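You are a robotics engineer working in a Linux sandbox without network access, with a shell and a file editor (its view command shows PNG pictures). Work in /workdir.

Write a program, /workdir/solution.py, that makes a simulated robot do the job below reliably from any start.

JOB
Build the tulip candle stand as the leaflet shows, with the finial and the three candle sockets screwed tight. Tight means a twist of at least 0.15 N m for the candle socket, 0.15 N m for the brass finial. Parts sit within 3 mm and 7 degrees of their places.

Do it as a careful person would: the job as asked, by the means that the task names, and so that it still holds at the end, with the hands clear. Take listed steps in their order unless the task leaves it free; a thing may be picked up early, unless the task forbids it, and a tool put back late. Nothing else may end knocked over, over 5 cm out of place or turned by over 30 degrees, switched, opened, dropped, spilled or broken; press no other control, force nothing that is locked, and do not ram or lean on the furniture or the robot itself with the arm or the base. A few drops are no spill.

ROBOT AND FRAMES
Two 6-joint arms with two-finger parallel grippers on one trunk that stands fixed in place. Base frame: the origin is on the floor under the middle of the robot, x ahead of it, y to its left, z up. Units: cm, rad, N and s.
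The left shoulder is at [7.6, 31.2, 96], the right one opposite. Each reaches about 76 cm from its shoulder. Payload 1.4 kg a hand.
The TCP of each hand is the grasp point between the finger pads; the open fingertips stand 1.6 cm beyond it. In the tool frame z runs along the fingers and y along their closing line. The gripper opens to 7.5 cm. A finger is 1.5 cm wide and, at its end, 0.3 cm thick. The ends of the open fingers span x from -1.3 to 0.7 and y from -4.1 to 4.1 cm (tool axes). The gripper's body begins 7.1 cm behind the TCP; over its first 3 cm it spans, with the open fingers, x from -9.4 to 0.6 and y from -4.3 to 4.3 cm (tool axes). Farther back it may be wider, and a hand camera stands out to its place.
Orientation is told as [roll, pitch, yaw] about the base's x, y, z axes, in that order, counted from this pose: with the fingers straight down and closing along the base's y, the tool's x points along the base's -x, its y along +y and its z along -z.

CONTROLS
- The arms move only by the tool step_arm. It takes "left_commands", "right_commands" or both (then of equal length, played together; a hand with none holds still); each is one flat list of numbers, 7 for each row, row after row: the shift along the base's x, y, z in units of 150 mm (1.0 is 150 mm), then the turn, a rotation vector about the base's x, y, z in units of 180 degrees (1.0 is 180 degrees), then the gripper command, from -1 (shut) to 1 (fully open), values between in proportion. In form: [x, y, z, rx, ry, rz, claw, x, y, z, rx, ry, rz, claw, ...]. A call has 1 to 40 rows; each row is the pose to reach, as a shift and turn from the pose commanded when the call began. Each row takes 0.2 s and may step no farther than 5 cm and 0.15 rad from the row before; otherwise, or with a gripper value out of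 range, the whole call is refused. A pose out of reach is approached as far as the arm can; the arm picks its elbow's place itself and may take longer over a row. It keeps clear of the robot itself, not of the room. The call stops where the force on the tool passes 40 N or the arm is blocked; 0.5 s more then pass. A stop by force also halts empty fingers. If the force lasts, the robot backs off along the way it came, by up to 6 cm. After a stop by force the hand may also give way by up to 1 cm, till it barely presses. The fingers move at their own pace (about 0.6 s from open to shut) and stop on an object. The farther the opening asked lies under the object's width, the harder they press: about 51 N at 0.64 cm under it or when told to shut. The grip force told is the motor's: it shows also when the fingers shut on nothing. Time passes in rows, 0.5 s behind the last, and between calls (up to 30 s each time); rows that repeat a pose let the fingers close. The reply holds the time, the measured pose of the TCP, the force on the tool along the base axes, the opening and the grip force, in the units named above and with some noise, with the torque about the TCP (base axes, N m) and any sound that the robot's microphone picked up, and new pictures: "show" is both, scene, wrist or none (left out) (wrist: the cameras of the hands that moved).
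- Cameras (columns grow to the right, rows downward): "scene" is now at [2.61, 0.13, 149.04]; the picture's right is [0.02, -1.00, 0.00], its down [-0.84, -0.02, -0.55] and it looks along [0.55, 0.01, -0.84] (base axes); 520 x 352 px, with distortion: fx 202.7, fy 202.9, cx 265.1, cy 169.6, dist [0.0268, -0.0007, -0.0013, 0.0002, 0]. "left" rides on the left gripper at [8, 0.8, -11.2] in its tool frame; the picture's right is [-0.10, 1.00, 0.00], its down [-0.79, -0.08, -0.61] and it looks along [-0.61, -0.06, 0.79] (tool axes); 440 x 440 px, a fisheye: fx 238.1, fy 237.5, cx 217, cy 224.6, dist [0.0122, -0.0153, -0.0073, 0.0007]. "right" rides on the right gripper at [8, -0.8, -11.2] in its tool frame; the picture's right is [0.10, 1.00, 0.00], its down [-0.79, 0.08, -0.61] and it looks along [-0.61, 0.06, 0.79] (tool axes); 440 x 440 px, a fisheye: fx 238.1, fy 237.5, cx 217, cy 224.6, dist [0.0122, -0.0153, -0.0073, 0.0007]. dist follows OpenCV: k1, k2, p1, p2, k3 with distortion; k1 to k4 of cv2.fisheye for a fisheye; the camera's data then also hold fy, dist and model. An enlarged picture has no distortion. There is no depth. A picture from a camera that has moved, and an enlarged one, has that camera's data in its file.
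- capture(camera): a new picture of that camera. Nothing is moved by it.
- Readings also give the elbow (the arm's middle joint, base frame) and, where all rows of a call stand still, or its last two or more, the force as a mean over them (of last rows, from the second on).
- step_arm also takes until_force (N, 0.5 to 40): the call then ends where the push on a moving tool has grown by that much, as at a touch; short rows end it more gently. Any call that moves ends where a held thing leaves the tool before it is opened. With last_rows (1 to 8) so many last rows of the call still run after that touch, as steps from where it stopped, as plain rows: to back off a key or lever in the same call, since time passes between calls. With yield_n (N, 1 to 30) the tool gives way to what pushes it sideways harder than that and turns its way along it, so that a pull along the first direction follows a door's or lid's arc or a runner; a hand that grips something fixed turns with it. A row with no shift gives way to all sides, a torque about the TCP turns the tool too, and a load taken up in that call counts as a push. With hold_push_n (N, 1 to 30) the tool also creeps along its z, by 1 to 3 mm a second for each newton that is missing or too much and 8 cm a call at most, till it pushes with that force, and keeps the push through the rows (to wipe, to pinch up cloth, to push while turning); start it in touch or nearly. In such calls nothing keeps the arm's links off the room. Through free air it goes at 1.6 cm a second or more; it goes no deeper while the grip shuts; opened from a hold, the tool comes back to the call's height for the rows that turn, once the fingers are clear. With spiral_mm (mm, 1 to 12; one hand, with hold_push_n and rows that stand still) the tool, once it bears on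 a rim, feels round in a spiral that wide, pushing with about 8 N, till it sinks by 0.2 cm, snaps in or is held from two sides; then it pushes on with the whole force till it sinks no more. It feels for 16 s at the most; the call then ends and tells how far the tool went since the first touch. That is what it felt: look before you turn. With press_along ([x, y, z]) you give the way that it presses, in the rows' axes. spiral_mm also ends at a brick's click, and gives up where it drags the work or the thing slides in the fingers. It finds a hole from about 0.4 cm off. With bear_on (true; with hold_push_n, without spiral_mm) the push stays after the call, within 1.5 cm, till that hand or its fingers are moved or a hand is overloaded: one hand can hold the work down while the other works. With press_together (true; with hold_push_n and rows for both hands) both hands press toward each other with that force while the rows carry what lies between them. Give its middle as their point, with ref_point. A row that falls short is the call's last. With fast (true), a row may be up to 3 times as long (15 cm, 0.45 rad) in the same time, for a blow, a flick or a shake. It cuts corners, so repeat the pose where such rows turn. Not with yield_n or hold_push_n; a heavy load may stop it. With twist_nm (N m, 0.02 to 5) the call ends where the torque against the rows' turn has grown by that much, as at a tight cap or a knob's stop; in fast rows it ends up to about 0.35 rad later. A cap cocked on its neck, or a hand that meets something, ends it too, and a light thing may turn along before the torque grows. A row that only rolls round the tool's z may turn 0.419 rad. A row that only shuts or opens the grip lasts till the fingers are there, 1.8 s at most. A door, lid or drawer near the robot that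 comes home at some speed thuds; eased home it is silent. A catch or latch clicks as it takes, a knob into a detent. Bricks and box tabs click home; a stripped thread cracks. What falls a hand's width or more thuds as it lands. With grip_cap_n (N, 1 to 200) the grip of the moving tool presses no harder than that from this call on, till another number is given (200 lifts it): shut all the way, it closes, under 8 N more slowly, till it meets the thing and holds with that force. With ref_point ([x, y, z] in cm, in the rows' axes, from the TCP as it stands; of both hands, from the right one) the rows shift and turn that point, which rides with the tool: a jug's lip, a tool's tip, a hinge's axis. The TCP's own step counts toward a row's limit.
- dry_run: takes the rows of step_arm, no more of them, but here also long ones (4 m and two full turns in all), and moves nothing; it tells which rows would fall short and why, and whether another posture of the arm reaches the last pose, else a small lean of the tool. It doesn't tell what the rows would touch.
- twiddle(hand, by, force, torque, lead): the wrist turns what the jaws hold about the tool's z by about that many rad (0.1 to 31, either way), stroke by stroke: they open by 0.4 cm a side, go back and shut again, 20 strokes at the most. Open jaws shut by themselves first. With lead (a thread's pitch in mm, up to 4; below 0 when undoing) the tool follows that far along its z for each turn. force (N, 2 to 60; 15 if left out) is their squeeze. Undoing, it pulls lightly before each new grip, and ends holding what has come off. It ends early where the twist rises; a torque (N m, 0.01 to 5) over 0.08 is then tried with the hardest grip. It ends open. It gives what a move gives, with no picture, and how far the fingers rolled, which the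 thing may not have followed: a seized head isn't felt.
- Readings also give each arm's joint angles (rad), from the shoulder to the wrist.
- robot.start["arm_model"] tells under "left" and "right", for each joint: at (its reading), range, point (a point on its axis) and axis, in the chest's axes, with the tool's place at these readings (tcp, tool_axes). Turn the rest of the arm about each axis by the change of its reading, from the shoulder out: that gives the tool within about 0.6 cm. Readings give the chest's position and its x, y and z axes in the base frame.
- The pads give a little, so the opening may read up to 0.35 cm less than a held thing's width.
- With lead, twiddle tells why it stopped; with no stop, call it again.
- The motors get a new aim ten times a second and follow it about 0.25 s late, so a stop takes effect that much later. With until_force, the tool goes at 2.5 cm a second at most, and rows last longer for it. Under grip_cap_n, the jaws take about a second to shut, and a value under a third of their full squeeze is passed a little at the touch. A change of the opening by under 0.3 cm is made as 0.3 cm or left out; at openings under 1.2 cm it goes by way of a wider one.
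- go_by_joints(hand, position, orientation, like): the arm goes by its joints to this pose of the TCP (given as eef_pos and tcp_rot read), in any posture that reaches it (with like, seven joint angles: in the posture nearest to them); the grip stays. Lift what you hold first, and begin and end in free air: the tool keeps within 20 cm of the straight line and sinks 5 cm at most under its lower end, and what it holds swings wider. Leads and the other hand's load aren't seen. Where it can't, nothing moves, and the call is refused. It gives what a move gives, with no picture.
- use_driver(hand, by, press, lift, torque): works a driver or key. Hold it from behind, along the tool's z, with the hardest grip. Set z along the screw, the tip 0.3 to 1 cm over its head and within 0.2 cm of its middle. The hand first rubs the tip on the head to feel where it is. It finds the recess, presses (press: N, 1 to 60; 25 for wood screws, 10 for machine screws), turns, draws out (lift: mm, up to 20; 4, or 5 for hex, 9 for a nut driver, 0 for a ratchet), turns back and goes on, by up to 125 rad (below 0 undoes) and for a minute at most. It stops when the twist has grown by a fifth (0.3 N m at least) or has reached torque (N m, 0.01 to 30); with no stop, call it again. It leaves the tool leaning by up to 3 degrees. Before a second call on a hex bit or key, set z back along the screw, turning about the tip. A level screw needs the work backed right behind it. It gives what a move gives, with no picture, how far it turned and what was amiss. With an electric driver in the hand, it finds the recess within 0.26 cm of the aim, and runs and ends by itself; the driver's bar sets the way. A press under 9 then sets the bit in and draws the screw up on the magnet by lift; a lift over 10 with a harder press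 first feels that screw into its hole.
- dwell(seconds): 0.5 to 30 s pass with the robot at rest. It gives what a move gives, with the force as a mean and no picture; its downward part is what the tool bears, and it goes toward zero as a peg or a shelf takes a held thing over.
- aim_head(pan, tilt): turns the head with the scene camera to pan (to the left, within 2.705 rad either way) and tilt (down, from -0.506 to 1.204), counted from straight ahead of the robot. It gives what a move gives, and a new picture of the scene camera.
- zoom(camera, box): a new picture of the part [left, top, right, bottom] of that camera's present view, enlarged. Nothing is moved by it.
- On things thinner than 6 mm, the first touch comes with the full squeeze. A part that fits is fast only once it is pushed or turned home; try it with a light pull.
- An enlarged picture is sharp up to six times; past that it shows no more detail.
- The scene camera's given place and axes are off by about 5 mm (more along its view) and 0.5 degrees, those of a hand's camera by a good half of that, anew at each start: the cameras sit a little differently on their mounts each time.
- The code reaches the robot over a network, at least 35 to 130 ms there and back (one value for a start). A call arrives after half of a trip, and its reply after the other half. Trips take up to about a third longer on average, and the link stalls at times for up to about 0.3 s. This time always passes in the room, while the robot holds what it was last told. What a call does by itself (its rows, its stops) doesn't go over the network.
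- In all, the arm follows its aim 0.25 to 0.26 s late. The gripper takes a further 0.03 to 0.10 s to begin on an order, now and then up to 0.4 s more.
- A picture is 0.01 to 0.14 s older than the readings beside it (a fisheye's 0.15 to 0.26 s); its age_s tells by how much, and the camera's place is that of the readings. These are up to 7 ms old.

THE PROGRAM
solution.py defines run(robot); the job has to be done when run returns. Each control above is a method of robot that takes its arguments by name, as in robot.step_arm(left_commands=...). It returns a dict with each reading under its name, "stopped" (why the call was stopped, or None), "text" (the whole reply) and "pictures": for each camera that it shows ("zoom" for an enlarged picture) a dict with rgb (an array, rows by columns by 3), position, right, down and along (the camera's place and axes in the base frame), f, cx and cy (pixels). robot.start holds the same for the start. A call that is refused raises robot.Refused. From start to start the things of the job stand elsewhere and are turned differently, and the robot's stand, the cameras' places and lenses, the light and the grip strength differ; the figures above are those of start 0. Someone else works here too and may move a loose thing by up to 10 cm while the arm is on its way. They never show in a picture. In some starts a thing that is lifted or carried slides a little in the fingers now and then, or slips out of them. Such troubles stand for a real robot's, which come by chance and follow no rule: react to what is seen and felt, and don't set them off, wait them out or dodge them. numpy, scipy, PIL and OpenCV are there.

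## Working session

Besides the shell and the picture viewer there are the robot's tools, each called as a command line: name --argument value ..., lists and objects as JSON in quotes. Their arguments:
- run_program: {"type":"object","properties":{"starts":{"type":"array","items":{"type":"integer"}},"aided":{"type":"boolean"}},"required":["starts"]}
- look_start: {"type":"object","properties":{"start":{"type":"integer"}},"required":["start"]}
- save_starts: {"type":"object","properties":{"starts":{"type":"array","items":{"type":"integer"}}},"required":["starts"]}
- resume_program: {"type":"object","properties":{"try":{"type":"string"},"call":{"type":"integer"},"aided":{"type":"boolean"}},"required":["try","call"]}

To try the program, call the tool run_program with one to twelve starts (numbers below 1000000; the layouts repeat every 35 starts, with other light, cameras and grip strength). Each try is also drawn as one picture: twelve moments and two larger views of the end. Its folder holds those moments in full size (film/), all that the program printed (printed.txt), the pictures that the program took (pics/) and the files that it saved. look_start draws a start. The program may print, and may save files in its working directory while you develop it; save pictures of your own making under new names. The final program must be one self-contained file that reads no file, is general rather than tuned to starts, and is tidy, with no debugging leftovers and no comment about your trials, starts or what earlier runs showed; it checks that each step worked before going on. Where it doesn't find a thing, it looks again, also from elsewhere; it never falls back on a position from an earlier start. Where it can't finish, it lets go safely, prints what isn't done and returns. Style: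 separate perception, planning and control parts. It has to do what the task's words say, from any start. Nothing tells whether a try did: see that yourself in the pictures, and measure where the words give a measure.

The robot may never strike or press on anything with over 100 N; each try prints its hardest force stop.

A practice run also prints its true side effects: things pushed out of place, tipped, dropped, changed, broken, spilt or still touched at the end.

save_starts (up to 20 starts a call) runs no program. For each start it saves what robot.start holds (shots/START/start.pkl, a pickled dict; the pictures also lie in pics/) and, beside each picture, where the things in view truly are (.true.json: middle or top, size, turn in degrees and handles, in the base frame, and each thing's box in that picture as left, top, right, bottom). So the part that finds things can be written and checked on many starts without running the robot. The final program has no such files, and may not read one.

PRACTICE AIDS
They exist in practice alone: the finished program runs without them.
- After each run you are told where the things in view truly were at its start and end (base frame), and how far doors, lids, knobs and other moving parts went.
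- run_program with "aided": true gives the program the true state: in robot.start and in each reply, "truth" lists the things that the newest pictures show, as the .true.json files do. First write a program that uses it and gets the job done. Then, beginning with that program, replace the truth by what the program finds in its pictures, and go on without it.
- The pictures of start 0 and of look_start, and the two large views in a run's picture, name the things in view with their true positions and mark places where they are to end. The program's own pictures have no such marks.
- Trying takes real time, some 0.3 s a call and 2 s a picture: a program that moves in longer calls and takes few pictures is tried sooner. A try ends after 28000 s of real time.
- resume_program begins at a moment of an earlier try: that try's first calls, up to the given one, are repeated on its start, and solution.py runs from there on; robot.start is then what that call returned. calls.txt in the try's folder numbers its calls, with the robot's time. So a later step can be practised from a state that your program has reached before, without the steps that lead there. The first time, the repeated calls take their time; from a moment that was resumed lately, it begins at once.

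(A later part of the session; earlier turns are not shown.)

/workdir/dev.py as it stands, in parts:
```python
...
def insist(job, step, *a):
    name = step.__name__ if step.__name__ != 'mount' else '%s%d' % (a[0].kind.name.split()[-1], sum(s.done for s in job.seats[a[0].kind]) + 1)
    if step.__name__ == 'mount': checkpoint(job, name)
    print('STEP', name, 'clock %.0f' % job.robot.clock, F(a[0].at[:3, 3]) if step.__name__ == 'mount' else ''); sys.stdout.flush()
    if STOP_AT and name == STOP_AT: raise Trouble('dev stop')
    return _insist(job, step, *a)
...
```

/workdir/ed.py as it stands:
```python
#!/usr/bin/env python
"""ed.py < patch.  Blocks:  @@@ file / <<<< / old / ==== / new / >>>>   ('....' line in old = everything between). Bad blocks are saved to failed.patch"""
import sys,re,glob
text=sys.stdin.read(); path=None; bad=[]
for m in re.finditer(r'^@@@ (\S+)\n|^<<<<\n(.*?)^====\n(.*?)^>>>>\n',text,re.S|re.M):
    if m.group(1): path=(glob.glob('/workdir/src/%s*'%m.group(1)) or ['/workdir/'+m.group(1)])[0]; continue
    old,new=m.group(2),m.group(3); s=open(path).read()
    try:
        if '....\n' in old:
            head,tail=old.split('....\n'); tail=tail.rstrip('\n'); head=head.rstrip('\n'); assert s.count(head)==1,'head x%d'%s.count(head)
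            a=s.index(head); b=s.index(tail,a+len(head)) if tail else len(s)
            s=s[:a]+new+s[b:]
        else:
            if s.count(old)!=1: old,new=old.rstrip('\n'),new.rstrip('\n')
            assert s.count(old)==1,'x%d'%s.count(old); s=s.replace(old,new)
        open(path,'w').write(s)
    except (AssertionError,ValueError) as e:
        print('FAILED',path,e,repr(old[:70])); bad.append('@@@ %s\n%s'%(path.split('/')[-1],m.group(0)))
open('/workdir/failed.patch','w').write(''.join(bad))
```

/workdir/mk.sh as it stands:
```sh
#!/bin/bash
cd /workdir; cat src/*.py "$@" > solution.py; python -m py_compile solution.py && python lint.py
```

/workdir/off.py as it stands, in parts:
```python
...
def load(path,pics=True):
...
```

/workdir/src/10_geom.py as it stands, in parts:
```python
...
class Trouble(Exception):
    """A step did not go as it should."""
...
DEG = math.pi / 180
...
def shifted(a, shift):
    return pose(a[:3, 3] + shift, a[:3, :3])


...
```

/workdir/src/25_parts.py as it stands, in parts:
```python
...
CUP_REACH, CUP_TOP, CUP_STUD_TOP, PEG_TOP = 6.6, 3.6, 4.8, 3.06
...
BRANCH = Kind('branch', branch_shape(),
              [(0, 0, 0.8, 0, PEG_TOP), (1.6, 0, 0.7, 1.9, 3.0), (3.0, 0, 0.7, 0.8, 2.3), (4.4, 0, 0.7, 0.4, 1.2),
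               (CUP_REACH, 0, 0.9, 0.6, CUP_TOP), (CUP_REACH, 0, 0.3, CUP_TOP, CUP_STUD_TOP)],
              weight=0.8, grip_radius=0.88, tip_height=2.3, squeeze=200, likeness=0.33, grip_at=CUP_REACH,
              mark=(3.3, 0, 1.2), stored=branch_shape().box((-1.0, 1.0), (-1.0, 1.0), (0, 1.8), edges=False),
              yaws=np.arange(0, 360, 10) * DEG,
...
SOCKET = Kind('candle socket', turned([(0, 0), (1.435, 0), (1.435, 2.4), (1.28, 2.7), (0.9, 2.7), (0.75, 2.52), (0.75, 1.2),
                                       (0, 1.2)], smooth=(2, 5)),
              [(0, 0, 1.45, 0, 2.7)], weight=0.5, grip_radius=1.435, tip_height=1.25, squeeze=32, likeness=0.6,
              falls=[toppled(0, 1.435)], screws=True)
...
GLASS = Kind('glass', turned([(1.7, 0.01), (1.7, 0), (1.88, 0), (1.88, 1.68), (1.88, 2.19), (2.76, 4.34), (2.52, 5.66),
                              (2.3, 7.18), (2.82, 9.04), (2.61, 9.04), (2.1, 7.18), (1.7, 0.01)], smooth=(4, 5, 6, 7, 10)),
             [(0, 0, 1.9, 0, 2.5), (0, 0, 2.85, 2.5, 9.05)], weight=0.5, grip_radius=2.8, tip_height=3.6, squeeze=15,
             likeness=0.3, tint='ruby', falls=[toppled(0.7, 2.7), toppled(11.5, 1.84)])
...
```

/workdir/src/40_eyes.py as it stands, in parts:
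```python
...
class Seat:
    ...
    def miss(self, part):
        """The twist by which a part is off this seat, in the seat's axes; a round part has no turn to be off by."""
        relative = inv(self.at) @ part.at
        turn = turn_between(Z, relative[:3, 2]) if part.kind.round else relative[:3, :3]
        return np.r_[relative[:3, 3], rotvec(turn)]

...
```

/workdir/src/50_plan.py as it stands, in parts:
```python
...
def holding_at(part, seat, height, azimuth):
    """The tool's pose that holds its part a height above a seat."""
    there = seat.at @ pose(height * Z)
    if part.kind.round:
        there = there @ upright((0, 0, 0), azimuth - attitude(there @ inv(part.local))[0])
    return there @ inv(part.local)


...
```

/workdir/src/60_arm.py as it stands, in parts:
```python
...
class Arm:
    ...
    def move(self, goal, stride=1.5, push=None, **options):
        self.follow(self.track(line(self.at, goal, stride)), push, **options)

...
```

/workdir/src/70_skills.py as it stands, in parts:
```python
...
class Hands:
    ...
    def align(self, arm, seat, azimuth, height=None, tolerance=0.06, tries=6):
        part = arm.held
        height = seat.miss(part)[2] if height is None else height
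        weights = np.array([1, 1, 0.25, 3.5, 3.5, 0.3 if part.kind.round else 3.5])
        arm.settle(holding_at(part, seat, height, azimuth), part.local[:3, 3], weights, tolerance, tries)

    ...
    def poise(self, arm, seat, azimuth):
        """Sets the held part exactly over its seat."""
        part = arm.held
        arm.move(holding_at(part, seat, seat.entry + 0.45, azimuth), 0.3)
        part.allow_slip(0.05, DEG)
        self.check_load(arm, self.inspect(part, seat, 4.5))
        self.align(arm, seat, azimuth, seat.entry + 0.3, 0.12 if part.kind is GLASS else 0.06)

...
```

```bash
cd /workdir; cat > /tmp/p.txt <<'EOF'
@@@ 70
<<<<
        """Lets the held part down on its seat, or on the first turn of its thread, and presses lightly."""
====
        """Lets the held part down on its seat, or on the first turn of its thread, and presses lightly.

        A glass has much play round its socket, so it is set down again if it stands off centre.
        """
>>>>
<<<<
        for _ in range(5):
            before = seat.miss(part)[2]
====
        for attempt in range(5):
            before = seat.miss(part)[2]
>>>>
<<<<
            if aside < 0.3 and height < end + (0.2 if part.kind.screws else 0.3):
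....
        raise Trouble('the %s does not go on its place' % part.kind)
====
            if aside < 0.3 and height < end + (0.2 if part.kind.screws else 0.3):
                if part.kind is not GLASS or aside < 0.11 + 0.05 * attempt:
                    return
                arm.move(holding_at(part, seat, 0.35, azimuth), 0.15)
                self.align(arm, seat, azimuth, 0.3)
            elif aside > 0.2 or height > min(before - 0.2, seat.entry - 0.45) or part.kind is GLASS:
                arm.move(shifted(arm.at, (seat.entry + 0.9 - height) * Z), 0.3)
                self.poise(arm, seat, azimuth)
>>>>
@@@ 80
<<<<
self.seats[SOCKET] if seat.done], 0.2
====
self.seats[SOCKET] if seat.done], 0.27
>>>>
<<<<
CUP_REACH, 0.1, 0.4)
====
CUP_REACH, 0.1, 0.45)
>>>>
<<<<
                if kind is SOCKET:
                    self.insist(self.straighten)
====
                if kind is SOCKET:
                    with suppress(Trouble):
                        self.insist(self.straighten)
>>>>
<<<<
        undone = ['%d x %s' % entry for entry in undone if entry[0]]
====
        askew = sum(seat.done and abs(seat.part.skew) > 2.5 * DEG for seat in self.seats.get(BRANCH, []))
        undone = ['%d x %s' % entry for entry in undone + [(askew, 'setting a branch in line')] if entry[0]]
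>>>>
EOF
./ed.py < /tmp/p.txt; ./mk.sh; grep -n "def lower" -A36 src/70_skills.py; sed -n 1,60p src/10_geom.py
```

```text
unused globals []
unused members ['np']
unknown attrs ['Refused', 'apply', 'as_euler', 'as_matrix', 'as_rotvec', 'default_rng', 'equations', 'from_euler', 'from_matrix', 'from_rotvec', 'laplace', 'start', 'uniform']
long lines 0
203:    def lower(self, arm, seat, azimuth):
204-        """Lets the held part down on its seat, or on the first turn of its thread, and presses lightly.
205-
206-        A glass has much play round its socket, so it is set down again if it stands off centre.
207-        """
208-        part = arm.held
209-        end = seat.entry - 0.3 if part.kind.screws else 0.0
210-        stops = (seat.entry - 1.5, 3.3, 2.0) if part.kind is GLASS else (seat.entry - 0.4, seat.entry - 1.1)
211-        for attempt in range(5):
212-            before = seat.miss(part)[2]
213-            for height in [stop for stop in stops if end + 0.4 < stop < before] + [end]:
214-                arm.move(shifted(arm.at, (height - seat.miss(part)[2]) * Z), 0.25, arm.bearing_force)
215-                if seat.miss(part)[2] > height + 0.45:
216-                    break
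217-                if part.kind is GLASS and height == 3.3:
218-                    self.check_load(arm, self.inspect(part, seat, 5.5))
219-                if height > end:
220-                    self.align(arm, seat, azimuth, None, 0.09, 2)
221-            arm.bear(-2.0 * Z)
222-            self.review(arm, seat)
223-            aside, height = np.hypot(*seat.miss(part)[:2]), seat.miss(part)[2]
224-            if aside < 0.3 and height < end + (0.2 if part.kind.screws else 0.3):
225-                if part.kind is not GLASS or aside < 0.11 + 0.05 * attempt:
226-                    return
227-                arm.move(holding_at(part, seat, 0.35, azimuth), 0.15)
228-                self.align(arm, seat, azimuth, 0.3)
229-            elif aside > 0.2 or height > min(before - 0.2, seat.entry - 0.45) or part.kind is GLASS:
230-                arm.move(shifted(arm.at, (seat.entry + 0.9 - height) * Z), 0.3)
231-                self.poise(arm, seat, azimuth)
232-        raise Trouble('the %s does not go on its place' % part.kind)
233-
234-    def let_go(self, arm, seat):
235-        part = arm.held
236-        arm.bear(0 * Z)
237-        part.attach(seat.parent, spread(0.05, 1))
238-        arm.held = None
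239-        seat.fill(part)
"""Builds the tulip candle stand.

Perception fits the edges of known shapes to the pictures and keeps one estimate of the cameras, the hands and the parts.
Planning chooses grasps and ways from that estimate. Control plays them on the soft arms and checks each by sight or feel.
"""

import math
from contextlib import suppress
from functools import cached_property, lru_cache
from itertools import combinations, product

import cv2
import numpy as np
from scipy.linalg import block_diag
from scipy.optimize import linear_sum_assignment
from scipy.spatial import ConvexHull
from scipy.spatial.distance import cdist
from scipy.spatial.transform import Rotation


class Trouble(Exception):
    """A step did not go as it should."""


class NoWay(Trouble):
    """A move cannot be planned."""


class Stop(Trouble):
    """The robot ended a move early, for the reason given."""


# =====================================================================================
# Geometry (centimetres and radians; a pose is a 4 x 4 matrix)
# =====================================================================================

X, Y, Z = np.eye(3)
DEG = math.pi / 180
FINGERS_DOWN = np.diag([-1.0, 1.0, -1.0])


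def unit(v):
    v = np.asarray(v, float)
    return v / np.maximum(np.linalg.norm(v, axis=-1, keepdims=True), 1e-12)


def rot(vector):
    return cv2.Rodrigues(np.array(vector, float))[0]


def rotvec(matrix):
    return Rotation.from_matrix(matrix).as_rotvec()


def square_up(matrix):
    left, _, right = np.linalg.svd(matrix)
    return left @ right


def pose(position=(0, 0, 0), axes=None):
```

```bash
cd /workdir; ls runs/026_start20 | head; tail -3 runs/026_start20/calls.txt; ls runs/026_start20/film; cp -r src old/src_029; ./mk.sh dev.py | tail -1; df -h /workdir | tail -1; du -sh runs
```

```text
calls.txt
film
film.png
pics
printed.txt
solution.py
991 2156.1 s step_arm
992 2161.4 s step_arm
993 2161.5 s zoom
00_0s.png
01_62s.png
02_123s.png
03_201s.png
04_313s.png
05_494s.png
06_782s.png
07_968s.png
08_1200s.png
09_1484s.png
10_1842s.png
11_2162s.png
long lines 23
/dev/vda        252G   15G   68G  18% /
13G	runs
```

run_program --starts '[175,177,179,181,183,185,187,189,55,57,64,65]' --aided true

```text
start 175: the program ran to its end; ended at 2386 s after 1158 calls; force stops 0; side effects: none; picture: runs/029_start175/film.png
truly, at the start (base frame, cm): candle stand foot middle [48.1, 2.4, 81.9], turned -118.0 degrees; wax pan middle [37.9, -23.6, 75.1], turned -93.0 degrees; short candle middle [36.4, 26.8, 77.7], turned -92.0 degrees; red tulip glass middle [37.4, -32.8, 79.1], turned -93.0 degrees; brass branch middle [53.9, 35.2, 77.0], turned -92.0 degrees; brass branch middle [45.4, 35.6, 77.0], turned -92.0 degrees; wax pan middle [46.5, -24.0, 75.1], turned -93.0 degrees; short candle middle [45.0, 26.5, 77.7], turned -92.0 degrees; red tulip glass middle [54.6, -33.7, 79.1], turned -93.0 degrees; red tulip glass middle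 [46.0, -33.3, 79.1], turned -93.0 degrees; wax pan middle [55.1, -24.4, 75.1], turned -93.0 degrees; short candle middle [53.6, 26.2, 77.7], turned -92.0 degrees; brass branch middle [36.8, 35.9, 77.0], turned -92.0 degrees; locking disc middle [47.7, 19.9, 75.1], turned -92.0 degrees; candle socket middle [38.3, -15.9, 75.9], turned -93.0 degrees; candle socket middle [46.9, -16.3, 75.9], turned -93.0 degrees
truly, at the end (base frame, cm): candle stand foot middle [39.7, -2.4, 81.9], turned -112.0 degrees; wax pan middle [38.5, 5.9, 88.6], turned -18.0 degrees; short candle middle [47.4, -5.5, 92.7], turned -71.0 degrees; red tulip glass middle [38.3, 5.9, 92.8], turned -63.0 degrees; brass branch middle [38.9, 2.9, 86.9], turned 98.0 degrees; brass branch middle [35.5, -5.6, 86.9], turned -142.0 degrees; wax pan middle [47.4, -5.3, 88.6], turned -42.0 degrees; short candle middle [33.1, -7.6, 92.7], turned -142.0 degrees; red tulip glass middle [33.1, -7.4, 92.8], turned -54.0 degrees; red tulip glass middle [47.5, -5.4, 92.8], turned -64.0 degrees; wax pan middle [33.1, -7.5, 88.6], turned -21.0 degrees; short candle middle [38.4, 5.9, 92.7], turned -133.0 degrees; brass branch middle [44.5, -4.2, 86.9], turned -22.0 degrees; locking disc middle [39.6, -2.3, 88.1], turned -125.0 degrees; brass finial middle [39.6, -2.3, 90.8], turned -137.0 degrees; brass branch tray middle [48.1, 28.9, 75.2], turned -92.0 degrees
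The candle stand is built.
clock 2385.5

start 177: the program ran to its end; ended at 2689 s after 1258 calls; force stops 0; side effects: none; picture: runs/029_start177/film.png
truly, at the start (base frame, cm): candle stand foot middle [55.0, -0.5, 81.9], turned -97.0 degrees; wax pan middle [40.6, -26.4, 75.1], turned -90.0 degrees; short candle middle [41.7, 22.5, 77.7], turned -89.0 degrees; red tulip glass middle [40.6, -35.7, 79.1], turned -90.0 degrees; brass branch middle [58.7, 31.8, 77.0], turned -89.0 degrees; brass branch middle [50.1, 31.7, 77.0], turned -89.0 degrees; wax pan middle [49.2, -26.4, 75.1], turned -90.0 degrees; short candle middle [50.2, 22.6, 77.7], turned -89.0 degrees; red tulip glass middle [57.8, -35.6, 79.1], turned -90.0 degrees; red tulip glass middle [49.2, -35.7, 79.1], turned -90.0 degrees; wax pan middle [57.8, -26.3, 75.1], turned -90.0 degrees; short candle middle [58.8, 22.8, 77.7], turned -89.0 degrees; brass branch middle [41.5, 31.6, 77.0], turned -89.0 degrees; locking disc middle [53.3, 16.2, 75.1], turned -89.0 degrees; candle socket middle [40.5, -18.7, 75.9], turned -90.0 degrees; candle socket middle [49.1, -18.7, 75.9], turned -90.0 degrees
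truly, at the end (base frame, cm): candle stand foot middle [44.4, -4.9, 81.9], turned -118.0 degrees; wax pan middle [44.0, 3.5, 88.6], turned -31.0 degrees; short candle middle [51.7, -8.9, 92.7], turned -79.0 degrees; red tulip glass middle [44.2, 3.5, 92.8], turned -9.0 degrees; brass branch middle [44.2, 0.4, 86.9], turned 91.0 degrees; brass branch middle [39.9, -7.6, 86.9], turned -149.0 degrees; wax pan middle [51.7, -8.8, 88.6], turned -29.0 degrees; short candle middle [37.2, -9.3, 92.7], turned -128.0 degrees; red tulip glass middle [37.3, -9.2, 92.8], turned -40.0 degrees; red tulip glass middle [51.7, -8.9, 92.8], turned -49.0 degrees; wax pan middle [37.2, -9.3, 88.6], turned -29.0 degrees; short candle middle [44.1, 3.5, 92.7], turned -121.0 degrees; brass branch middle [48.9, -7.4, 86.9], turned -29.0 degrees; locking disc middle [44.3, -4.8, 88.1], turned -61.0 degrees; brass finial middle [44.3, -4.8, 90.8], turned -89.0 degrees; tulip glass tray middle [52.2, -27.9, 74.7], turned -90.0 degrees
The candle stand is built.
clock 2688.6

start 179: the program ran to its end; ended at 2465 s after 1131 calls; force stops 0; side effects: none; picture: runs/029_start179/film.png
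truly, at the start (base frame, cm): candle stand foot middle [53.3, 2.0, 81.9], turned -114.0 degrees; wax pan middle [36.4, -25.2, 75.1], turned -93.0 degrees; short candle middle [37.1, 31.3, 77.7], turned -90.0 degrees; red tulip glass middle [36.0, -34.4, 79.1], turned -93.0 degrees; brass branch middle [54.4, 40.3, 77.0], turned -90.0 degrees; brass branch middle [45.8, 40.3, 77.0], turned -90.0 degrees; wax pan middle [45.0, -25.6, 75.1], turned -93.0 degrees; short candle middle [45.7, 31.3, 77.7], turned -90.0 degrees; red tulip glass middle [53.2, -35.3, 79.1], turned -93.0 degrees; red tulip glass middle [44.6, -34.9, 79.1], turned -93.0 degrees; wax pan middle [53.6, -26.0, 75.1], turned -93.0 degrees; short candle middle [54.3, 31.2, 77.7], turned -90.0 degrees; brass branch middle [37.2, 40.4, 77.0], turned -90.0 degrees; locking disc middle [48.7, 24.7, 75.1], turned -90.0 degrees; candle socket middle [36.8, -17.5, 75.9], turned -93.0 degrees; candle socket middle [45.4, -17.9, 75.9], turned -93.0 degrees
truly, at the end (base frame, cm): candle stand foot middle [39.7, -3.4, 81.9], turned -114.0 degrees; wax pan middle [38.7, 5.1, 88.6], turned 27.0 degrees; short candle middle [47.3, -6.8, 92.7], turned -92.0 degrees; red tulip glass middle [38.7, 5.1, 92.8], turned 17.0 degrees; brass branch middle [39.1, 1.9, 86.9], turned 96.0 degrees; brass branch middle [35.4, -6.4, 86.9], turned -144.0 degrees; wax pan middle [47.3, -6.8, 88.6], turned -24.0 degrees; short candle middle [32.9, -8.3, 92.7], turned -150.0 degrees; red tulip glass middle [33.0, -8.2, 92.8], turned -43.0 degrees; red tulip glass middle [47.3, -6.7, 92.8], turned -51.0 degrees; wax pan middle [33.0, -8.3, 88.6], turned -22.0 degrees; short candle middle [38.8, 4.9, 92.7], turned -130.0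 degrees; brass branch middle [44.4, -5.5, 86.9], turned -24.0 degrees; locking disc middle [39.7, -3.3, 88.1], turned -45.0 degrees; brass finial middle [39.6, -3.3, 90.8], turned -107.0 degrees; brass branch tray middle [48.8, 33.7, 75.2], turned -90.0 degrees
pan1 Trouble: the wax pan is not where it was
The candle stand is built.
clock 2465.0

start 181: the program ran to its end; ended at 3465 s after 1701 calls; force stops 0; side effects: none; picture: runs/029_start181/film.png
truly, at the start (base frame, cm): candle stand foot middle [52.5, 16.7, 81.9], turned -70.0 degrees; wax pan middle [40.9, -15.9, 75.1], turned -89.0 degrees; short candle middle [41.5, 40.9, 77.7], turned -94.0 degrees; red tulip glass middle [41.0, -25.2, 79.1], turned -89.0 degrees; brass branch middle [59.3, 48.8, 77.0], turned -94.0 degrees; brass branch middle [50.7, 49.4, 77.0], turned -94.0 degrees; wax pan middle [49.5, -15.7, 75.1], turned -89.0 degrees; short candle middle [50.1, 40.3, 77.7], turned -94.0 degrees; red tulip glass middle [58.2, -24.9, 79.1], turned -89.0 degrees; red tulip glass middle [49.6, -25.0, 79.1], turned -89.0 degrees; wax pan middle [58.1, -15.6, 75.1], turned -89.0 degrees; short candle middle [58.7, 39.8, 77.7], turned -94.0 degrees; brass branch middle [42.1, 49.9, 77.0], turned -94.0 degrees; locking disc middle [52.7, 33.6, 75.1], turned -94.0 degrees; candle socket middle [40.8, -8.2, 75.9], turned -89.0 degrees; candle socket middle [49.4, -8.0, 75.9], turned -89.0 degrees
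truly, at the end (base frame, cm): candle stand foot middle [43.4, 7.3, 81.9], turned -95.0 degrees; wax pan middle [51.7, 6.5, 88.6], turned -42.0 degrees; short candle middle [41.5, 40.9, 77.7], turned -94.0 degrees; red tulip glass middle [41.1, -25.2, 79.1], turned -89.0 degrees; brass branch middle [41.4, 12.2, 86.9], turned 111.0 degrees; brass branch middle [40.3, 3.1, 86.9], turned -125.0 degrees; wax pan middle [40.3, 15.1, 88.6], turned -63.0 degrees; short candle middle [50.1, 40.3, 77.7], turned -94.0 degrees; red tulip glass middle [58.2, -24.9, 79.1], turned -89.0 degrees; red tulip glass middle [49.6, -25.0, 79.1], turned -89.0 degrees; wax pan middle [38.6, 0.5, 88.6], turned -29.0 degrees; short candle middle [58.7, 39.8, 77.7], turned -94.0 degrees; brass branch middle [48.5, 6.9, 86.9], turned -5.0 degrees; locking disc middle [43.4, 7.3, 88.1], turned 137.0 degrees; candle socket middle [51.7, 6.6, 89.7], turned -80.0 degrees; candle socket middle [40.5, 14.7, 89.7], turned -37.0 degrees
pan3 Trouble: stopped in row 6 (right hand): the held thing left the tool; the commanded pose is now the 
socket2 Trouble: stopped in row 10 (right hand): the held thing left the tool; the commanded pose is now the
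socket2 Trouble: the candle socket cannot be set down as it is held
socket2 Trouble: the candle socket does not get tight
socket2 Trouble: the candle socket does not get tight
  File "solution.py", line 1865, in call
    reply = getattr(self.robot, name)(**arguments)
  File "solution.py", line 2843, in call
    if s.n > LIMIT: raise KeyboardInterrupt('call limit')
                    ^^^^^^^^^^^^^^^^^^^^^^^^^^^^^^^^^^^^^
KeyboardInterrupt: call limit

start 183: the program ran to its end; ended at 3435 s after 1671 calls; force stops 0; side effects: laleh glass0 broken; picture: runs/029_start183/film.png
truly, at the start (base frame, cm): candle stand foot middle [52.0, 0.2, 81.9], turned -63.0 degrees; wax pan middle [41.5, -26.6, 75.1], turned -90.0 degrees; short candle middle [43.3, 25.6, 77.7], turned -90.0 degrees; red tulip glass middle [41.5, -35.9, 79.1], turned -90.0 degrees; brass branch middle [60.5, 34.7, 77.0], turned -90.0 degrees; brass branch middle [51.9, 34.7, 77.0], turned -90.0 degrees; wax pan middle [50.1, -26.6, 75.1], turned -90.0 degrees; short candle middle [51.9, 25.6, 77.7], turned -90.0 degrees; red tulip glass middle [58.7, -35.9, 79.1], turned -90.0 degrees; red tulip glass middle [50.1, -35.9, 79.1], turned -90.0 degrees; wax pan middle [58.7, -26.6, 75.1], turned -90.0 degrees; short candle middle [60.5, 25.7, 77.7], turned -90.0 degrees; brass branch middle [43.3, 34.7, 77.0], turned -90.0 degrees; locking disc middle [54.9, 19.2, 75.1], turned -90.0 degrees; candle socket middle [41.6, -18.9, 75.9], turned -90.0 degrees; candle socket middle [50.2, -18.9, 75.9], turned -90.0 degrees
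truly, at the end (base frame, cm): candle stand foot middle [44.5, -2.0, 81.9], turned -106.0 degrees; wax pan middle [52.5, -4.3, 88.6], turned -6.0 degrees; red tulip glass middle [-1948.7, -1116.3, -6002.9], turned 57.0 degrees; brass branch middle [43.1, 3.1, 86.9], turned 104.0 degrees; brass branch middle [40.7, -5.6, 86.9], turned -136.0 degrees; wax pan middle [42.3, 6.2, 88.6], turned 22.0 degrees; short candle middle [38.5, -7.8, 92.7], turned -131.0 degrees; red tulip glass middle [42.4, 6.1, 92.8], turned -39.0 degrees; red tulip glass middle [52.5, -4.2, 92.8], turned -42.0 degrees; wax pan middle [38.5, -7.8, 88.6], turned -25.0 degrees; brass branch middle [49.5, -3.4, 86.9], turned -16.0 degrees; locking disc middle [44.5, -2.0, 88.1], turned -107.0 degrees; candle socket middle [38.5, -7.8, 89.6], turned 97.0 degrees; brass finial middle [44.4, -2.0, 90.8], turned -113.0 degrees; tulip glass tray middle [53.1, -28.1, 74.7], turned -90.0 degrees; brass branch tray middle [54.9, 28.2, 75.2], turned -90.0 degrees
branch1 Trouble: the branch does not go into its pocket
branch1 Trouble: the left arm does not reach
branch3 Trouble: the branch is not where it was
pan2 Trouble: the glass is not where it was
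socket1 Trouble: stopped in row 12 (right hand): the held thing left the tool; the commanded pose is now the
socket2 Trouble: stopped in row 8 (right hand): the held thing left the tool; the commanded pose is now the 
glass3 Trouble: no glass is to be seen
glass3 Trouble: no glass is to be seen
glass3 Trouble: no glass is to be seen
glass3 Trouble: no glass is to be seen
glass3 Trouble: no glass is to be seen
glass3 Trouble: no glass is to be seen
Not done: 1 x glass
clock 3435.0

start 185: the program ran to its end; ended at 2468 s after 1171 calls; force stops 0; side effects: none; picture: runs/029_start185/film.png
truly, at the start (base frame, cm): candle stand foot middle [55.7, 9.7, 81.9], turned -66.0 degrees; wax pan middle [40.6, -22.9, 75.1], turned -90.0 degrees; short candle middle [41.8, 36.5, 77.7], turned -90.0 degrees; red tulip glass middle [40.5, -32.2, 79.1], turned -90.0 degrees; brass branch middle [59.0, 45.5, 77.0], turned -90.0 degrees; brass branch middle [50.4, 45.5, 77.0], turned -90.0 degrees; wax pan middle [49.2, -22.9, 75.1], turned -90.0 degrees; short candle middle [50.4, 36.4, 77.7], turned -90.0 degrees; red tulip glass middle [57.7, -32.3, 79.1], turned -90.0 degrees; red tulip glass middle [49.1, -32.2, 79.1], turned -90.0 degrees; wax pan middle [57.8, -23.0, 75.1], turned -90.0 degrees; short candle middle [59.0, 36.4, 77.7], turned -90.0 degrees; brass branch middle [41.8, 45.5, 77.0], turned -90.0 degrees; locking disc middle [53.3, 29.9, 75.1], turned -90.0 degrees; candle socket middle [40.7, -15.2, 75.9], turned -90.0 degrees; candle socket middle [49.3, -15.2, 75.9], turned -90.0 degrees
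truly, at the end (base frame, cm): candle stand foot middle [43.8, 1.2, 81.9], turned -106.0 degrees; wax pan middle [51.8, -1.0, 88.6], turned -46.0 degrees; short candle middle [51.8, -1.1, 92.7], turned -141.0 degrees; red tulip glass middle [51.7, -1.1, 92.8], turned -91.0 degrees; brass branch middle [42.4, 6.3, 86.9], turned 104.0 degrees; brass branch middle [40.0, -2.5, 86.9], turned -135.0 degrees; wax pan middle [41.6, 9.2, 88.6], turned 7.0 degrees; short candle middle [37.8, -4.7, 92.7], turned -150.0 degrees; red tulip glass middle [37.8, -4.7, 92.8], turned -51.0 degrees; red tulip glass middle [41.7, 9.4, 92.8], turned -40.0 degrees; wax pan middle [37.8, -4.6, 88.6], turned -21.0 degrees; short candle middle [41.7, 9.3, 92.7], turned -130.0 degrees; brass branch middle [48.7, -0.2, 86.9], turned -16.0 degrees; locking disc middle [43.6, 1.1, 88.1], turned -110.0 degrees; brass finial middle [43.7, 1.2, 90.8], turned -130.0 degrees; brass branch tray middle [53.4, 38.9, 75.2], turned -90.0 degrees
place_foot Trouble: stopped in row 19 (right hand): the arm was blocked; the commanded pose is now the measured
The candle stand is built.
clock 2467.7

start 187: the program ran to its end; ended at 2598 s after 1221 calls; force stops 0; side effects: none; picture: runs/029_start187/film.png
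truly, at the start (base frame, cm): candle stand foot middle [49.2, 2.2, 81.9], turned -69.0 degrees; wax pan middle [36.7, -25.9, 75.1], turned -93.0 degrees; short candle middle [37.5, 31.9, 77.7], turned -94.0 degrees; red tulip glass middle [36.2, -35.2, 79.1], turned -93.0 degrees; brass branch middle [55.4, 39.5, 77.0], turned -94.0 degrees; brass branch middle [46.8, 40.2, 77.0], turned -94.0 degrees; wax pan middle [45.3, -26.4, 75.1], turned -93.0 degrees; short candle middle [46.1, 31.2, 77.7], turned -94.0 degrees; red tulip glass middle [53.4, -36.2, 79.1], turned -93.0 degrees; red tulip glass middle [44.8, -35.7, 79.1], turned -93.0 degrees; wax pan middle [53.9, -26.9, 75.1], turned -93.0 degrees; short candle middle [54.7, 30.5, 77.7], turned -94.0 degrees; brass branch middle [38.2, 40.9, 77.0], turned -94.0 degrees; locking disc middle [48.6, 24.5, 75.1], turned -94.0 degrees; candle socket middle [37.2, -18.2, 75.9], turned -93.0 degrees; candle socket middle [45.8, -18.7, 75.9], turned -93.0 degrees
truly, at the end (base frame, cm): candle stand foot middle [38.9, -2.9, 81.9], turned -110.0 degrees; wax pan middle [46.6, -5.6, 88.6], turned -48.0 degrees; short candle middle [46.7, -5.7, 92.7], turned -95.0 degrees; red tulip glass middle [46.6, -5.6, 92.8], turned -20.0 degrees; brass branch middle [37.9, 2.3, 86.9], turned 99.0 degrees; brass branch middle [34.7, -6.2, 86.9], turned -141.0 degrees; wax pan middle [37.4, 5.3, 88.6], turned 7.0 degrees; short candle middle [32.3, -8.1, 92.7], turned -145.0 degrees; red tulip glass middle [32.3, -8.1, 92.8], turned -44.0 degrees; red tulip glass middle [37.5, 5.5, 92.8], turned -35.0 degrees; wax pan middle [32.4, -8.1, 88.6], turned -23.0 degrees; short candle middle [37.5, 5.3, 92.7], turned -134.0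 degrees; brass branch middle [43.7, -4.6, 86.9], turned -19.0 degrees; locking disc middle [38.7, -2.9, 88.1], turned -118.0 degrees; brass finial middle [38.8, -2.9, 90.8], turned -151.0 degrees; brass branch tray middle [49.3, 33.5, 75.2], turned -94.0 degrees
socket2 Trouble: the candle socket is not where it was
The candle stand is built.
clock 2597.5

start 189: the program ran to its end; ended at 2518 s after 1204 calls; force stops 0; side effects: none; picture: runs/029_start189/film.png
truly, at the start (base frame, cm): candle stand foot middle [53.7, 1.0, 81.9], turned -78.0 degrees; wax pan middle [36.7, -29.6, 75.1], turned -92.0 degrees; short candle middle [38.3, 26.4, 77.7], turned -86.0 degrees; red tulip glass middle [36.4, -38.9, 79.1], turned -92.0 degrees; brass branch middle [54.9, 36.6, 77.0], turned -86.0 degrees; brass branch middle [46.3, 36.0, 77.0], turned -86.0 degrees; wax pan middle [45.3, -29.9, 75.1], turned -92.0 degrees; short candle middle [46.9, 27.0, 77.7], turned -86.0 degrees; red tulip glass middle [53.6, -39.4, 79.1], turned -92.0 degrees; red tulip glass middle [45.0, -39.2, 79.1], turned -92.0 degrees; wax pan middle [53.9, -30.1, 75.1], turned -92.0 degrees; short candle middle [55.5, 27.5, 77.7], turned -86.0 degrees; brass branch middle [37.8, 35.5, 77.0], turned -86.0 degrees; locking disc middle [50.3, 20.7, 75.1], turned -86.0 degrees; candle socket middle [36.9, -21.9, 75.9], turned -92.0 degrees; candle socket middle [45.5, -22.2, 75.9], turned -92.0 degrees
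truly, at the end (base frame, cm): candle stand foot middle [39.7, -2.7, 81.9], turned -72.0 degrees; wax pan middle [47.6, -0.1, 88.6], turned -28.0 degrees; short candle middle [37.9, -11.0, 92.7], turned -105.0 degrees; red tulip glass middle [47.5, -0.2, 92.8], turned -89.0 degrees; brass branch middle [35.6, 0.7, 86.9], turned 139.0 degrees; brass branch middle [44.5, -1.2, 86.9], turned 18.0 degrees; wax pan middle [33.3, 2.8, 88.6], turned -29.0 degrees; short candle middle [47.6, -0.2, 92.7], turned -127.0 degrees; red tulip glass middle [37.8, -10.9, 92.8], turned -52.0 degrees; red tulip glass middle [33.3, 2.8, 92.8], turned -32.0 degrees; wax pan middle [37.9, -11.0, 88.6], turned -31.0 degrees; short candle middle [33.3, 2.7, 92.7], turned -136.0 degrees; brass branch middle [38.5, -7.9, 86.9], turned -102.0 degrees; locking disc middle [39.6, -2.7, 88.1], turned -76.0 degrees; brass finial middle [39.6, -2.8, 90.8], turned -109.0 degrees; tulip glass tray middle [48.3, -31.5, 74.7], turned -92.0 degrees
The candle stand is built.
clock 2518.2

start 55: the program ran to its end; ended at 2790 s after 1267 calls; force stops 0; side effects: laleh glass0 broken; picture: runs/029_start55/film.png
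truly, at the start (base frame, cm): candle stand foot middle [42.9, -2.2, 81.9], turned -108.0 degrees; wax pan middle [31.0, -30.2, 75.1], turned -91.0 degrees; short candle middle [32.7, 23.7, 77.7], turned -84.0 degrees; red tulip glass middle [30.9, -39.5, 79.1], turned -91.0 degrees; brass branch middle [49.0, 34.4, 77.0], turned -84.0 degrees; brass branch middle [40.4, 33.6, 77.0], turned -84.0 degrees; wax pan middle [39.6, -30.4, 75.1], turned -91.0 degrees; short candle middle [41.3, 24.6, 77.7], turned -84.0 degrees; red tulip glass middle [48.1, -39.8, 79.1], turned -91.0 degrees; red tulip glass middle [39.5, -39.6, 79.1], turned -91.0 degrees; wax pan middle [48.2, -30.5, 75.1], turned -91.0 degrees; short candle middle [49.8, 25.4, 77.7], turned -84.0 degrees; brass branch middle [31.8, 32.8, 77.0], turned -84.0 degrees; locking disc middle [44.9, 18.4, 75.1], turned -84.0 degrees; candle socket middle [31.1, -22.5, 75.9], turned -91.0 degrees; candle socket middle [39.7, -22.7, 75.9], turned -91.0 degrees
truly, at the end (base frame, cm): candle stand foot middle [34.3, -4.3, 81.9], turned -108.0 degrees; wax pan middle [32.5, 3.9, 88.6], turned -10.0 degrees; short candle middle [42.2, -6.9, 92.7], turned -65.0 degrees; red tulip glass middle [-1958.9, -1115.8, -6002.5], turned -25.0 degrees; brass branch middle [33.1, 0.8, 86.9], turned 102.0 degrees; brass branch middle [30.3, -7.8, 86.9], turned -138.0 degrees; wax pan middle [42.2, -6.9, 88.6], turned 0.0 degrees; short candle middle [28.1, -9.9, 92.7], turned -165.0 degrees; red tulip glass middle [32.5, 4.0, 92.8], turned -32.0 degrees; red tulip glass middle [42.1, -6.8, 92.8], turned -40.0 degrees; wax pan middle [28.1, -9.9, 88.6], turned -21.0 degrees; short candle middle [32.5, 3.9, 92.7],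 turned -113.0 degrees; brass branch middle [39.2, -5.9, 86.9], turned -19.0 degrees; locking disc middle [34.2, -4.3, 88.1], turned -111.0 degrees; candle socket middle [28.0, -9.9, 89.6], turned -38.0 degrees; brass finial middle [34.2, -4.3, 90.8], turned -117.0 degrees
pan2 Trouble: the glass is not where it was
candle2 Trouble: the right arm fell short
glass3 Trouble: no glass is to be seen
glass3 Trouble: no glass is to be seen
glass3 Trouble: no glass is to be seen
glass3 Trouble: no glass is to be seen
glass3 Trouble: no glass is to be seen
glass3 Trouble: no glass is to be seen
glass3 Trouble: no glass is to be seen
glass3 Trouble: no glass is to be seen
glass3 Giving up: no attempt worked
Not done: 1 x glass
clock 2790.3

start 57: the program ran to its end; ended at 2517 s after 1141 calls; force stops 0; side effects: none; picture: runs/029_start57/film.png
truly, at the start (base frame, cm): candle stand foot middle [45.0, -6.5, 81.9], turned -114.0 degrees; wax pan middle [31.9, -31.6, 75.1], turned -88.0 degrees; short candle middle [32.3, 26.5, 77.7], turned -93.0 degrees; red tulip glass middle [32.3, -40.9, 79.1], turned -88.0 degrees; brass branch middle [50.0, 34.6, 77.0], turned -93.0 degrees; brass branch middle [41.4, 35.0, 77.0], turned -93.0 degrees; wax pan middle [40.5, -31.3, 75.1], turned -88.0 degrees; short candle middle [40.9, 26.0, 77.7], turned -93.0 degrees; red tulip glass middle [49.5, -40.3, 79.1], turned -88.0 degrees; red tulip glass middle [40.9, -40.6, 79.1], turned -88.0 degrees; wax pan middle [49.1, -31.0, 75.1], turned -88.0 degrees; short candle middle [49.5, 25.5, 77.7], turned -93.0 degrees; brass branch middle [32.8, 35.5, 77.0], turned -93.0 degrees; locking disc middle [43.5, 19.3, 75.1], turned -93.0 degrees; candle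 socket middle [31.7, -23.9, 75.9], turned -88.0 degrees; candle socket middle [40.2, -23.6, 75.9], turned -88.0 degrees
truly, at the end (base frame, cm): candle stand foot middle [33.6, -5.8, 81.9], turned -114.0 degrees; wax pan middle [32.6, 2.6, 88.6], turned -14.0 degrees; short candle middle [41.2, -9.1, 92.7], turned 145.0 degrees; red tulip glass middle [32.7, 2.6, 92.8], turned -58.0 degrees; brass branch middle [33.0, -0.5, 86.9], turned 96.0 degrees; brass branch middle [29.3, -8.8, 86.9], turned -145.0 degrees; wax pan middle [41.3, -9.1, 88.6], turned -27.0 degrees; short candle middle [26.8, -10.6, 92.7], turned -151.0 degrees; red tulip glass middle [26.8, -10.6, 92.8], turned -37.0 degrees; red tulip glass middle [41.3, -9.0, 92.8], turned -48.0 degrees; wax pan middle [26.7, -10.5, 88.6], turned -27.0 degrees; short candle middle [32.7, 2.6, 92.7], turned -134.0 degrees; brass branch middle [38.3, -7.8, 86.9], turned -24.0 degrees; locking disc middle [33.6, -5.8, 88.1], turned -125.0 degrees; candle socket middle [26.7, -10.6, 89.6], turned -32.0 degrees; brass finial middle [33.5, -5.7, 90.8], turned -81.0 degrees
The candle stand is built.
clock 2516.4

start 64: the program ran to its end; ended at 2620 s after 1252 calls; force stops 0; side effects: none; picture: runs/029_start64/film.png
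truly, at the start (base frame, cm): candle stand foot middle [53.7, 13.4, 81.9], turned -73.0 degrees; wax pan middle [41.8, -15.6, 75.1], turned -93.0 degrees; short candle middle [43.3, 38.6, 77.7], turned -85.0 degrees; red tulip glass middle [41.2, -24.9, 79.1], turned -93.0 degrees; brass branch middle [59.8, 49.0, 77.0], turned -85.0 degrees; brass branch middle [51.2, 48.3, 77.0], turned -85.0 degrees; wax pan middle [50.3, -16.1, 75.1], turned -93.0 degrees; short candle middle [51.9, 39.3, 77.7], turned -85.0 degrees; red tulip glass middle [58.4, -25.8, 79.1], turned -93.0 degrees; red tulip glass middle [49.8, -25.4, 79.1], turned -93.0 degrees; wax pan middle [58.9, -16.5, 75.1], turned -93.0 degrees; short candle middle [60.5, 39.9, 77.7], turned -85.0 degrees; brass branch middle [42.6, 47.6, 77.0], turned -85.0 degrees; locking disc middle [55.4, 33.0, 75.1], turned -85.0 degrees; candle socket middle [42.2, -7.9, 75.9], turned -93.0 degrees; candle socket middle [50.8, -8.4, 75.9], turned -93.0 degrees
truly, at the end (base frame, cm): candle stand foot middle [43.1, 5.8, 81.9], turned -99.0 degrees; wax pan middle [51.2, 4.7, 88.6], turned -22.0 degrees; short candle middle [51.3, 4.6, 92.7], turned -127.0 degrees; red tulip glass middle [51.3, 4.6, 92.8], turned -23.0 degrees; brass branch middle [41.0, 10.6, 86.9], turned 113.0 degrees; brass branch middle [39.7, 1.7, 86.9], turned -128.0 degrees; wax pan middle [39.8, 13.5, 88.6], turned -17.0 degrees; short candle middle [37.8, -0.8, 92.7], turned -136.0 degrees; red tulip glass middle [37.8, -0.7, 92.8], turned -53.0 degrees; red tulip glass middle [39.8, 13.6, 92.8], turned -51.0 degrees; wax pan middle [37.8, -0.8, 88.6], turned -25.0 degrees; short candle middle [39.8, 13.5, 92.7], turned -126.0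 degrees; brass branch middle [48.2, 5.0, 86.9], turned -9.0 degrees; locking disc middle [42.9, 5.8, 88.1], turned -114.0 degrees; brass finial middle [43.0, 5.8, 90.8], turned -148.0 degrees; brass branch tray middle [54.7, 42.0, 75.2], turned -85.0 degrees
The candle stand is built.
clock 2619.6

start 65: the program ran to its end; ended at 2593 s after 1245 calls; force stops 0; side effects: none; picture: runs/029_start65/film.png
truly, at the start (base frame, cm): candle stand foot middle [59.8, -2.3, 81.9], turned -118.0 degrees; wax pan middle [41.5, -31.5, 75.1], turned -88.0 degrees; short candle middle [41.0, 24.4, 77.7], turned -88.0 degrees; red tulip glass middle [41.9, -40.8, 79.1], turned -88.0 degrees; brass branch middle [57.9, 33.9, 77.0], turned -88.0 degrees; brass branch middle [49.3, 33.7, 77.0], turned -88.0 degrees; wax pan middle [50.1, -31.2, 75.1], turned -88.0 degrees; short candle middle [49.6, 24.6, 77.7], turned -88.0 degrees; red tulip glass middle [59.0, -40.2, 79.1], turned -88.0 degrees; red tulip glass middle [50.5, -40.5, 79.1], turned -88.0 degrees; wax pan middle [58.7, -30.9, 75.1], turned -88.0 degrees; short candle middle [58.2, 24.9, 77.7], turned -88.0 degrees; brass branch middle [40.7, 33.4, 77.0], turned -88.0 degrees; locking disc middle [52.8, 18.2, 75.1], turned -88.0 degrees; candle socket middle [41.3, -23.8, 75.9], turned -88.0 degrees; candle socket middle [49.8, -23.5, 75.9], turned -88.0 degrees
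truly, at the end (base frame, cm): candle stand foot middle [44.1, -4.9, 81.9], turned -119.0 degrees; wax pan middle [43.9, 3.4, 88.6], turned -18.0 degrees; short candle middle [51.4, -9.1, 92.7], turned -166.0 degrees; red tulip glass middle [43.8, 3.5, 92.8], turned -25.0 degrees; brass branch middle [43.9, 0.4, 86.9], turned 91.0 degrees; brass branch middle [39.6, -7.6, 86.9], turned -149.0 degrees; wax pan middle [51.2, -9.1, 88.6], turned -29.0 degrees; short candle middle [36.9, -9.2, 92.7], turned -132.0 degrees; red tulip glass middle [36.9, -9.3, 92.8], turned -50.0 degrees; red tulip glass middle [51.3, -9.0, 92.8], turned -50.0 degrees; wax pan middle [37.0, -9.2, 88.6], turned -28.0 degrees; short candle middle [43.9, 3.5, 92.7], turned -117.0 degrees; brass branch middle [48.6, -7.4, 86.9], turned -30.0 degrees; locking disc middle [44.0, -4.9, 88.1], turned -129.0 degrees; candle socket middle [51.3, -9.0, 89.6], turned -42.0 degrees; brass finial middle [44.1, -4.8, 90.8], turned -111.0 degrees
The candle stand is built.
clock 2592.7
```

```bash
cd /workdir
cat lg.sh; ./lg.sh 029_start55 pan1 70 230; ./lg.sh 029_start55 pan2 25 330
```

```text
#!/bin/bash
# lg.sh RUN STEP [lines] [width]: log of one step, shortened
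f=runs/$1/log.txt; [ -f $f ] || f=runs/$1/printed.txt
awk -v s="$2" '/^STEP/{on=($2==s)} on' $f | grep -v "^== check" | sed -E 's/(left|right) [0-9.]+\/[0-9]+(,[0-9.]+\/[0-9]+)? d[0-9.]+; //; s/ sd \[.*//; s/^ +//; s/line_up>//; s/pick>//' | cut -c1-${4:-95} | head -${3:-40}
STEP pan1 clock 830 [32.9  4.1 88. ]
choose_fetch right at [ 31.2 -30.5  74.5] tilt 30 az -29
#92 approach>check_round: glass 0.75/405 d0.9; glass 0.68/355 d1.1; pan 0.65/368 d1.8; pan 0.63/372 d1.6; socket 0.71/171 d2.3; socket 0.65/194 d2.2
#93 approach: glass 0.82/113 d1.2; pan 0.61/289 d1.2; pan 0.59/368 d0.6; socket 0.70/76 d1.0
[call 378: heard: crash]
#94 approach: pan 0.54/362 d0.6
clasp w 5.62 sq 20
#95 pick: pan 0.53/363 d0.4
#96 line_up: pan 0.64/363,0.75/116 d2.5; foot 0.72/183,0.54/307 d7.4; branch 0.68/201,0.52/249 d6.5; disc 0.71/56,0.59/102 d6.0
inspect miss [ 4.2  5.2 52.2  1.1 -0.   0. ]
#97 poise: pan 0.54/363,0.58/235 d0.2; foot 0.64/9,0.61/128 d0.4; branch 0.79/107,0.58/212 d0.3
inspect miss [ 3.1  2.2 16.1 -0.2 -0.7  0. ]
align [ 0.   0.2 14.1 -0.7  0.4  0. ]
align [-0.2  0.1  8.6 -0.7  0.3  0. ]
#98 lower: pan 0.55/352,0.51/242 d0.2; foot 0.52/30,0.66/181 d1.4; branch 0.65/119,0.53/147 d1.3
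inspect miss [ 0.1 -0.1  0.7 -0.5  0.6  0. ]
#99 check_seated: foot 0.75/63,0.65/229 d1.3; branch 0.72/116,0.54/184 d1.2; pan 0.52/360,0.55/318 d1.0
inspect miss [ 0.3  0.1  0.3 -0.7  0.2  0. ]
STEP pan2 clock 904 [42.7 -7.1 88. ]
choose_fetch right at [ 39.9 -30.6  74.5] tilt 30 az -29
#100 approach>check_round: glass 0.77/335 d6.7; glass 0.08/312 d6.0; glass 0.75/446 d6.3; pan 0.65/372 d7.1; pan 0.66/368 d7.9; socket 0.65/195 d8.1; socket 0.73/171 d8.7
Trouble: the glass is not where it was
#101 survey>find_stand: foot 0.56/389 d2.2; branch 0.49/105 d2.1; branch 0.65/188 d2.2; branch 0.50/210 d2.3; pan 0.61/365 d1.8; disc 0.69/171 d2.2; finial 0.55/175 d2.3
#102 survey: glass 0.00/0,0.00/0,0.74/448 d0.4; glass 0.00/0,0.00/0,0.01/443 d0.3; glass 0.00/0,0.00/0,0.73/448 d0.4; pan 0.66/168,0.00/0,0.72/373 d0.3; pan 0.73/247,0.00/0,0.72/372 d0.4; socket 0.65/202,0.00/0,0.64/202 d0.3; socket 0.66/197,0.00/0,0.70/197 d0.3; socket 0.62/209,0.00/0,0.61/209 d0.3; candle 0.47/186,0.49/186,0.0
survey lost [glass] foot [34.6 -4.2 73.9]
choose_fetch right at [ 39.9 -30.6  74.5] tilt 30 az -50
#103 approach>check_round: glass 0.70/446 d6.3; glass 0.72/393 d5.9; pan 0.68/371 d7.1; pan 0.67/368 d7.6; socket 0.63/200 d8.0; socket 0.70/177 d8.6
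#104 approach: glass 0.81/161 d0.9; pan 0.60/369 d1.0; pan 0.60/329 d1.2; socket 0.70/94 d1.0
#105 approach: pan 0.56/362 d0.3
clasp w 5.50 sq 20
#106 pick: pan 0.52/348 d0.5
#107 line_up: pan 0.61/349,0.52/243 d0.9; foot 0.68/222,0.75/10 d4.6; branch 0.76/198,0.62/166 d4.3; disc 0.60/75,0.83/35 d4.2
inspect miss [ 4.6 -5.4 51.2 -0.2 -0.4  0. ]
#108 poise: pan 0.55/348,0.48/249 d0.6; foot 0.64/30,0.00/0 d0.8; branch 0.76/114,0.61/121 d0.7
inspect miss [-1.8  1.1 14.3  0.4  0.9  0. ]
align [-0.   0.2 14.7 -0.   0.3  0. ]
align [ 0.5  0.1  8.5 -0.1  0.   0. ]
#109 lower: pan 0.56/333,0.52/239 d0.1; foot 0.64/47,0.83/8 d1.3; branch 0.67/109,0.65/76 d1.2
inspect miss [ 1.1  0.3  0.7  0.7 -0.3  0. ]
#110 check_seated: foot 0.76/100,0.49/32 d1.2; branch 0.70/112,0.57/110 d1.0; pan 0.59/355,0.49/347 d2.0
inspect miss [1.1 0.6 0.6 0.6 0.1 0. ]
```

```bash
cd /workdir; cat > a45.py <<'EOF'
"track of true places of things by name over the calls"
import sys,off,numpy as np
run,name=sys.argv[1:3]; lo,hi=map(int,sys.argv[3:5])
R=off.load('runs/%s/rec.pkl'%run,False); last=None
for i,(n,kw,r) in enumerate(R):
    if lo<=i<=hi and r.get('truth'):
        ts=sorted([tuple(t['centre'])+(t.get('tilt',0),) for t in r['truth'] if name in t['name'] and 'tray' not in t['name']])
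        if ts and ts!=last: print(i,'%.1f'%r['clock'] if 'clock' in r else '',n,kw.get('camera'),ts); last=ts
EOF
grep -n "checkpoint" runs/029_start55/log.txt | head -9; grep -n "checkpoint" runs/029_start183/log.txt | head -9; python a45.py 029_start55 glass 0 600 | cut -c1-200 | tail -22; python a45.py 029_start183 glass 0 900 | cut -c1-200 | tail -22
```

```text
22:== checkpoint branch1 at call 40
56:== checkpoint branch2 at call 84
90:== checkpoint branch3 at call 131
130:== checkpoint disc1 at call 190
149:== checkpoint finial1 at call 226
199:== checkpoint pan1 at call 369
218:== checkpoint pan2 at call 408
242:== checkpoint pan3 at call 452
260:== checkpoint socket1 at call 491
21:== checkpoint branch1 at call 36
244:== checkpoint branch2 at call 311
274:== checkpoint branch3 at call 349
311:== checkpoint disc1 at call 404
330:== checkpoint finial1 at call 449
380:== checkpoint pan1 at call 615
399:== checkpoint pan2 at call 652
424:== checkpoint pan3 at call 700
444:== checkpoint socket1 at call 732
0 0.0 start None [(30.9, -39.5, 79.1, 0), (39.5, -39.6, 79.1, 0), (48.1, -39.8, 79.1, 0)]
378 852.7 step_arm None [(-1958.9, -1115.8, -6002.5, 124), (39.5, -39.7, 79.1, 0), (48.1, -39.8, 79.1, 0)]
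461 1019.4 step_arm None [(-1958.9, -1115.8, -6002.5, 124), (39.5, -39.7, 79.1, 0), (48.1, -39.7, 79.1, 0)]
0 0.0 start None [(41.5, -35.9, 79.1, 0), (50.1, -35.9, 79.1, 0), (58.7, -35.9, 79.1, 0)]
624 1247.5 step_arm None [(33.4, -43.2, 80.2, 150), (50.1, -35.9, 79.1, 0), (58.7, -35.9, 79.1, 0)]
625  zoom right [(30.2, -45.9, 77.6, 111), (50.1, -35.9, 79.1, 0), (58.7, -35.9, 79.1, 0)]
626 1248.8 step_arm None [(-1948.7, -1116.3, -6002.9, 131), (50.1, -35.9, 79.1, 0), (58.7, -35.9, 79.1, 0)]
709 1408.5 step_arm None [(-1948.7, -1116.3, -6002.9, 131), (50.1, -35.9, 79.1, 0), (58.7, -36.0, 79.1, 1)]
711 1411.3 step_arm None [(-1948.7, -1116.3, -6002.9, 131), (50.1, -35.9, 79.1, 0), (58.7, -35.9, 79.1, 0)]
```

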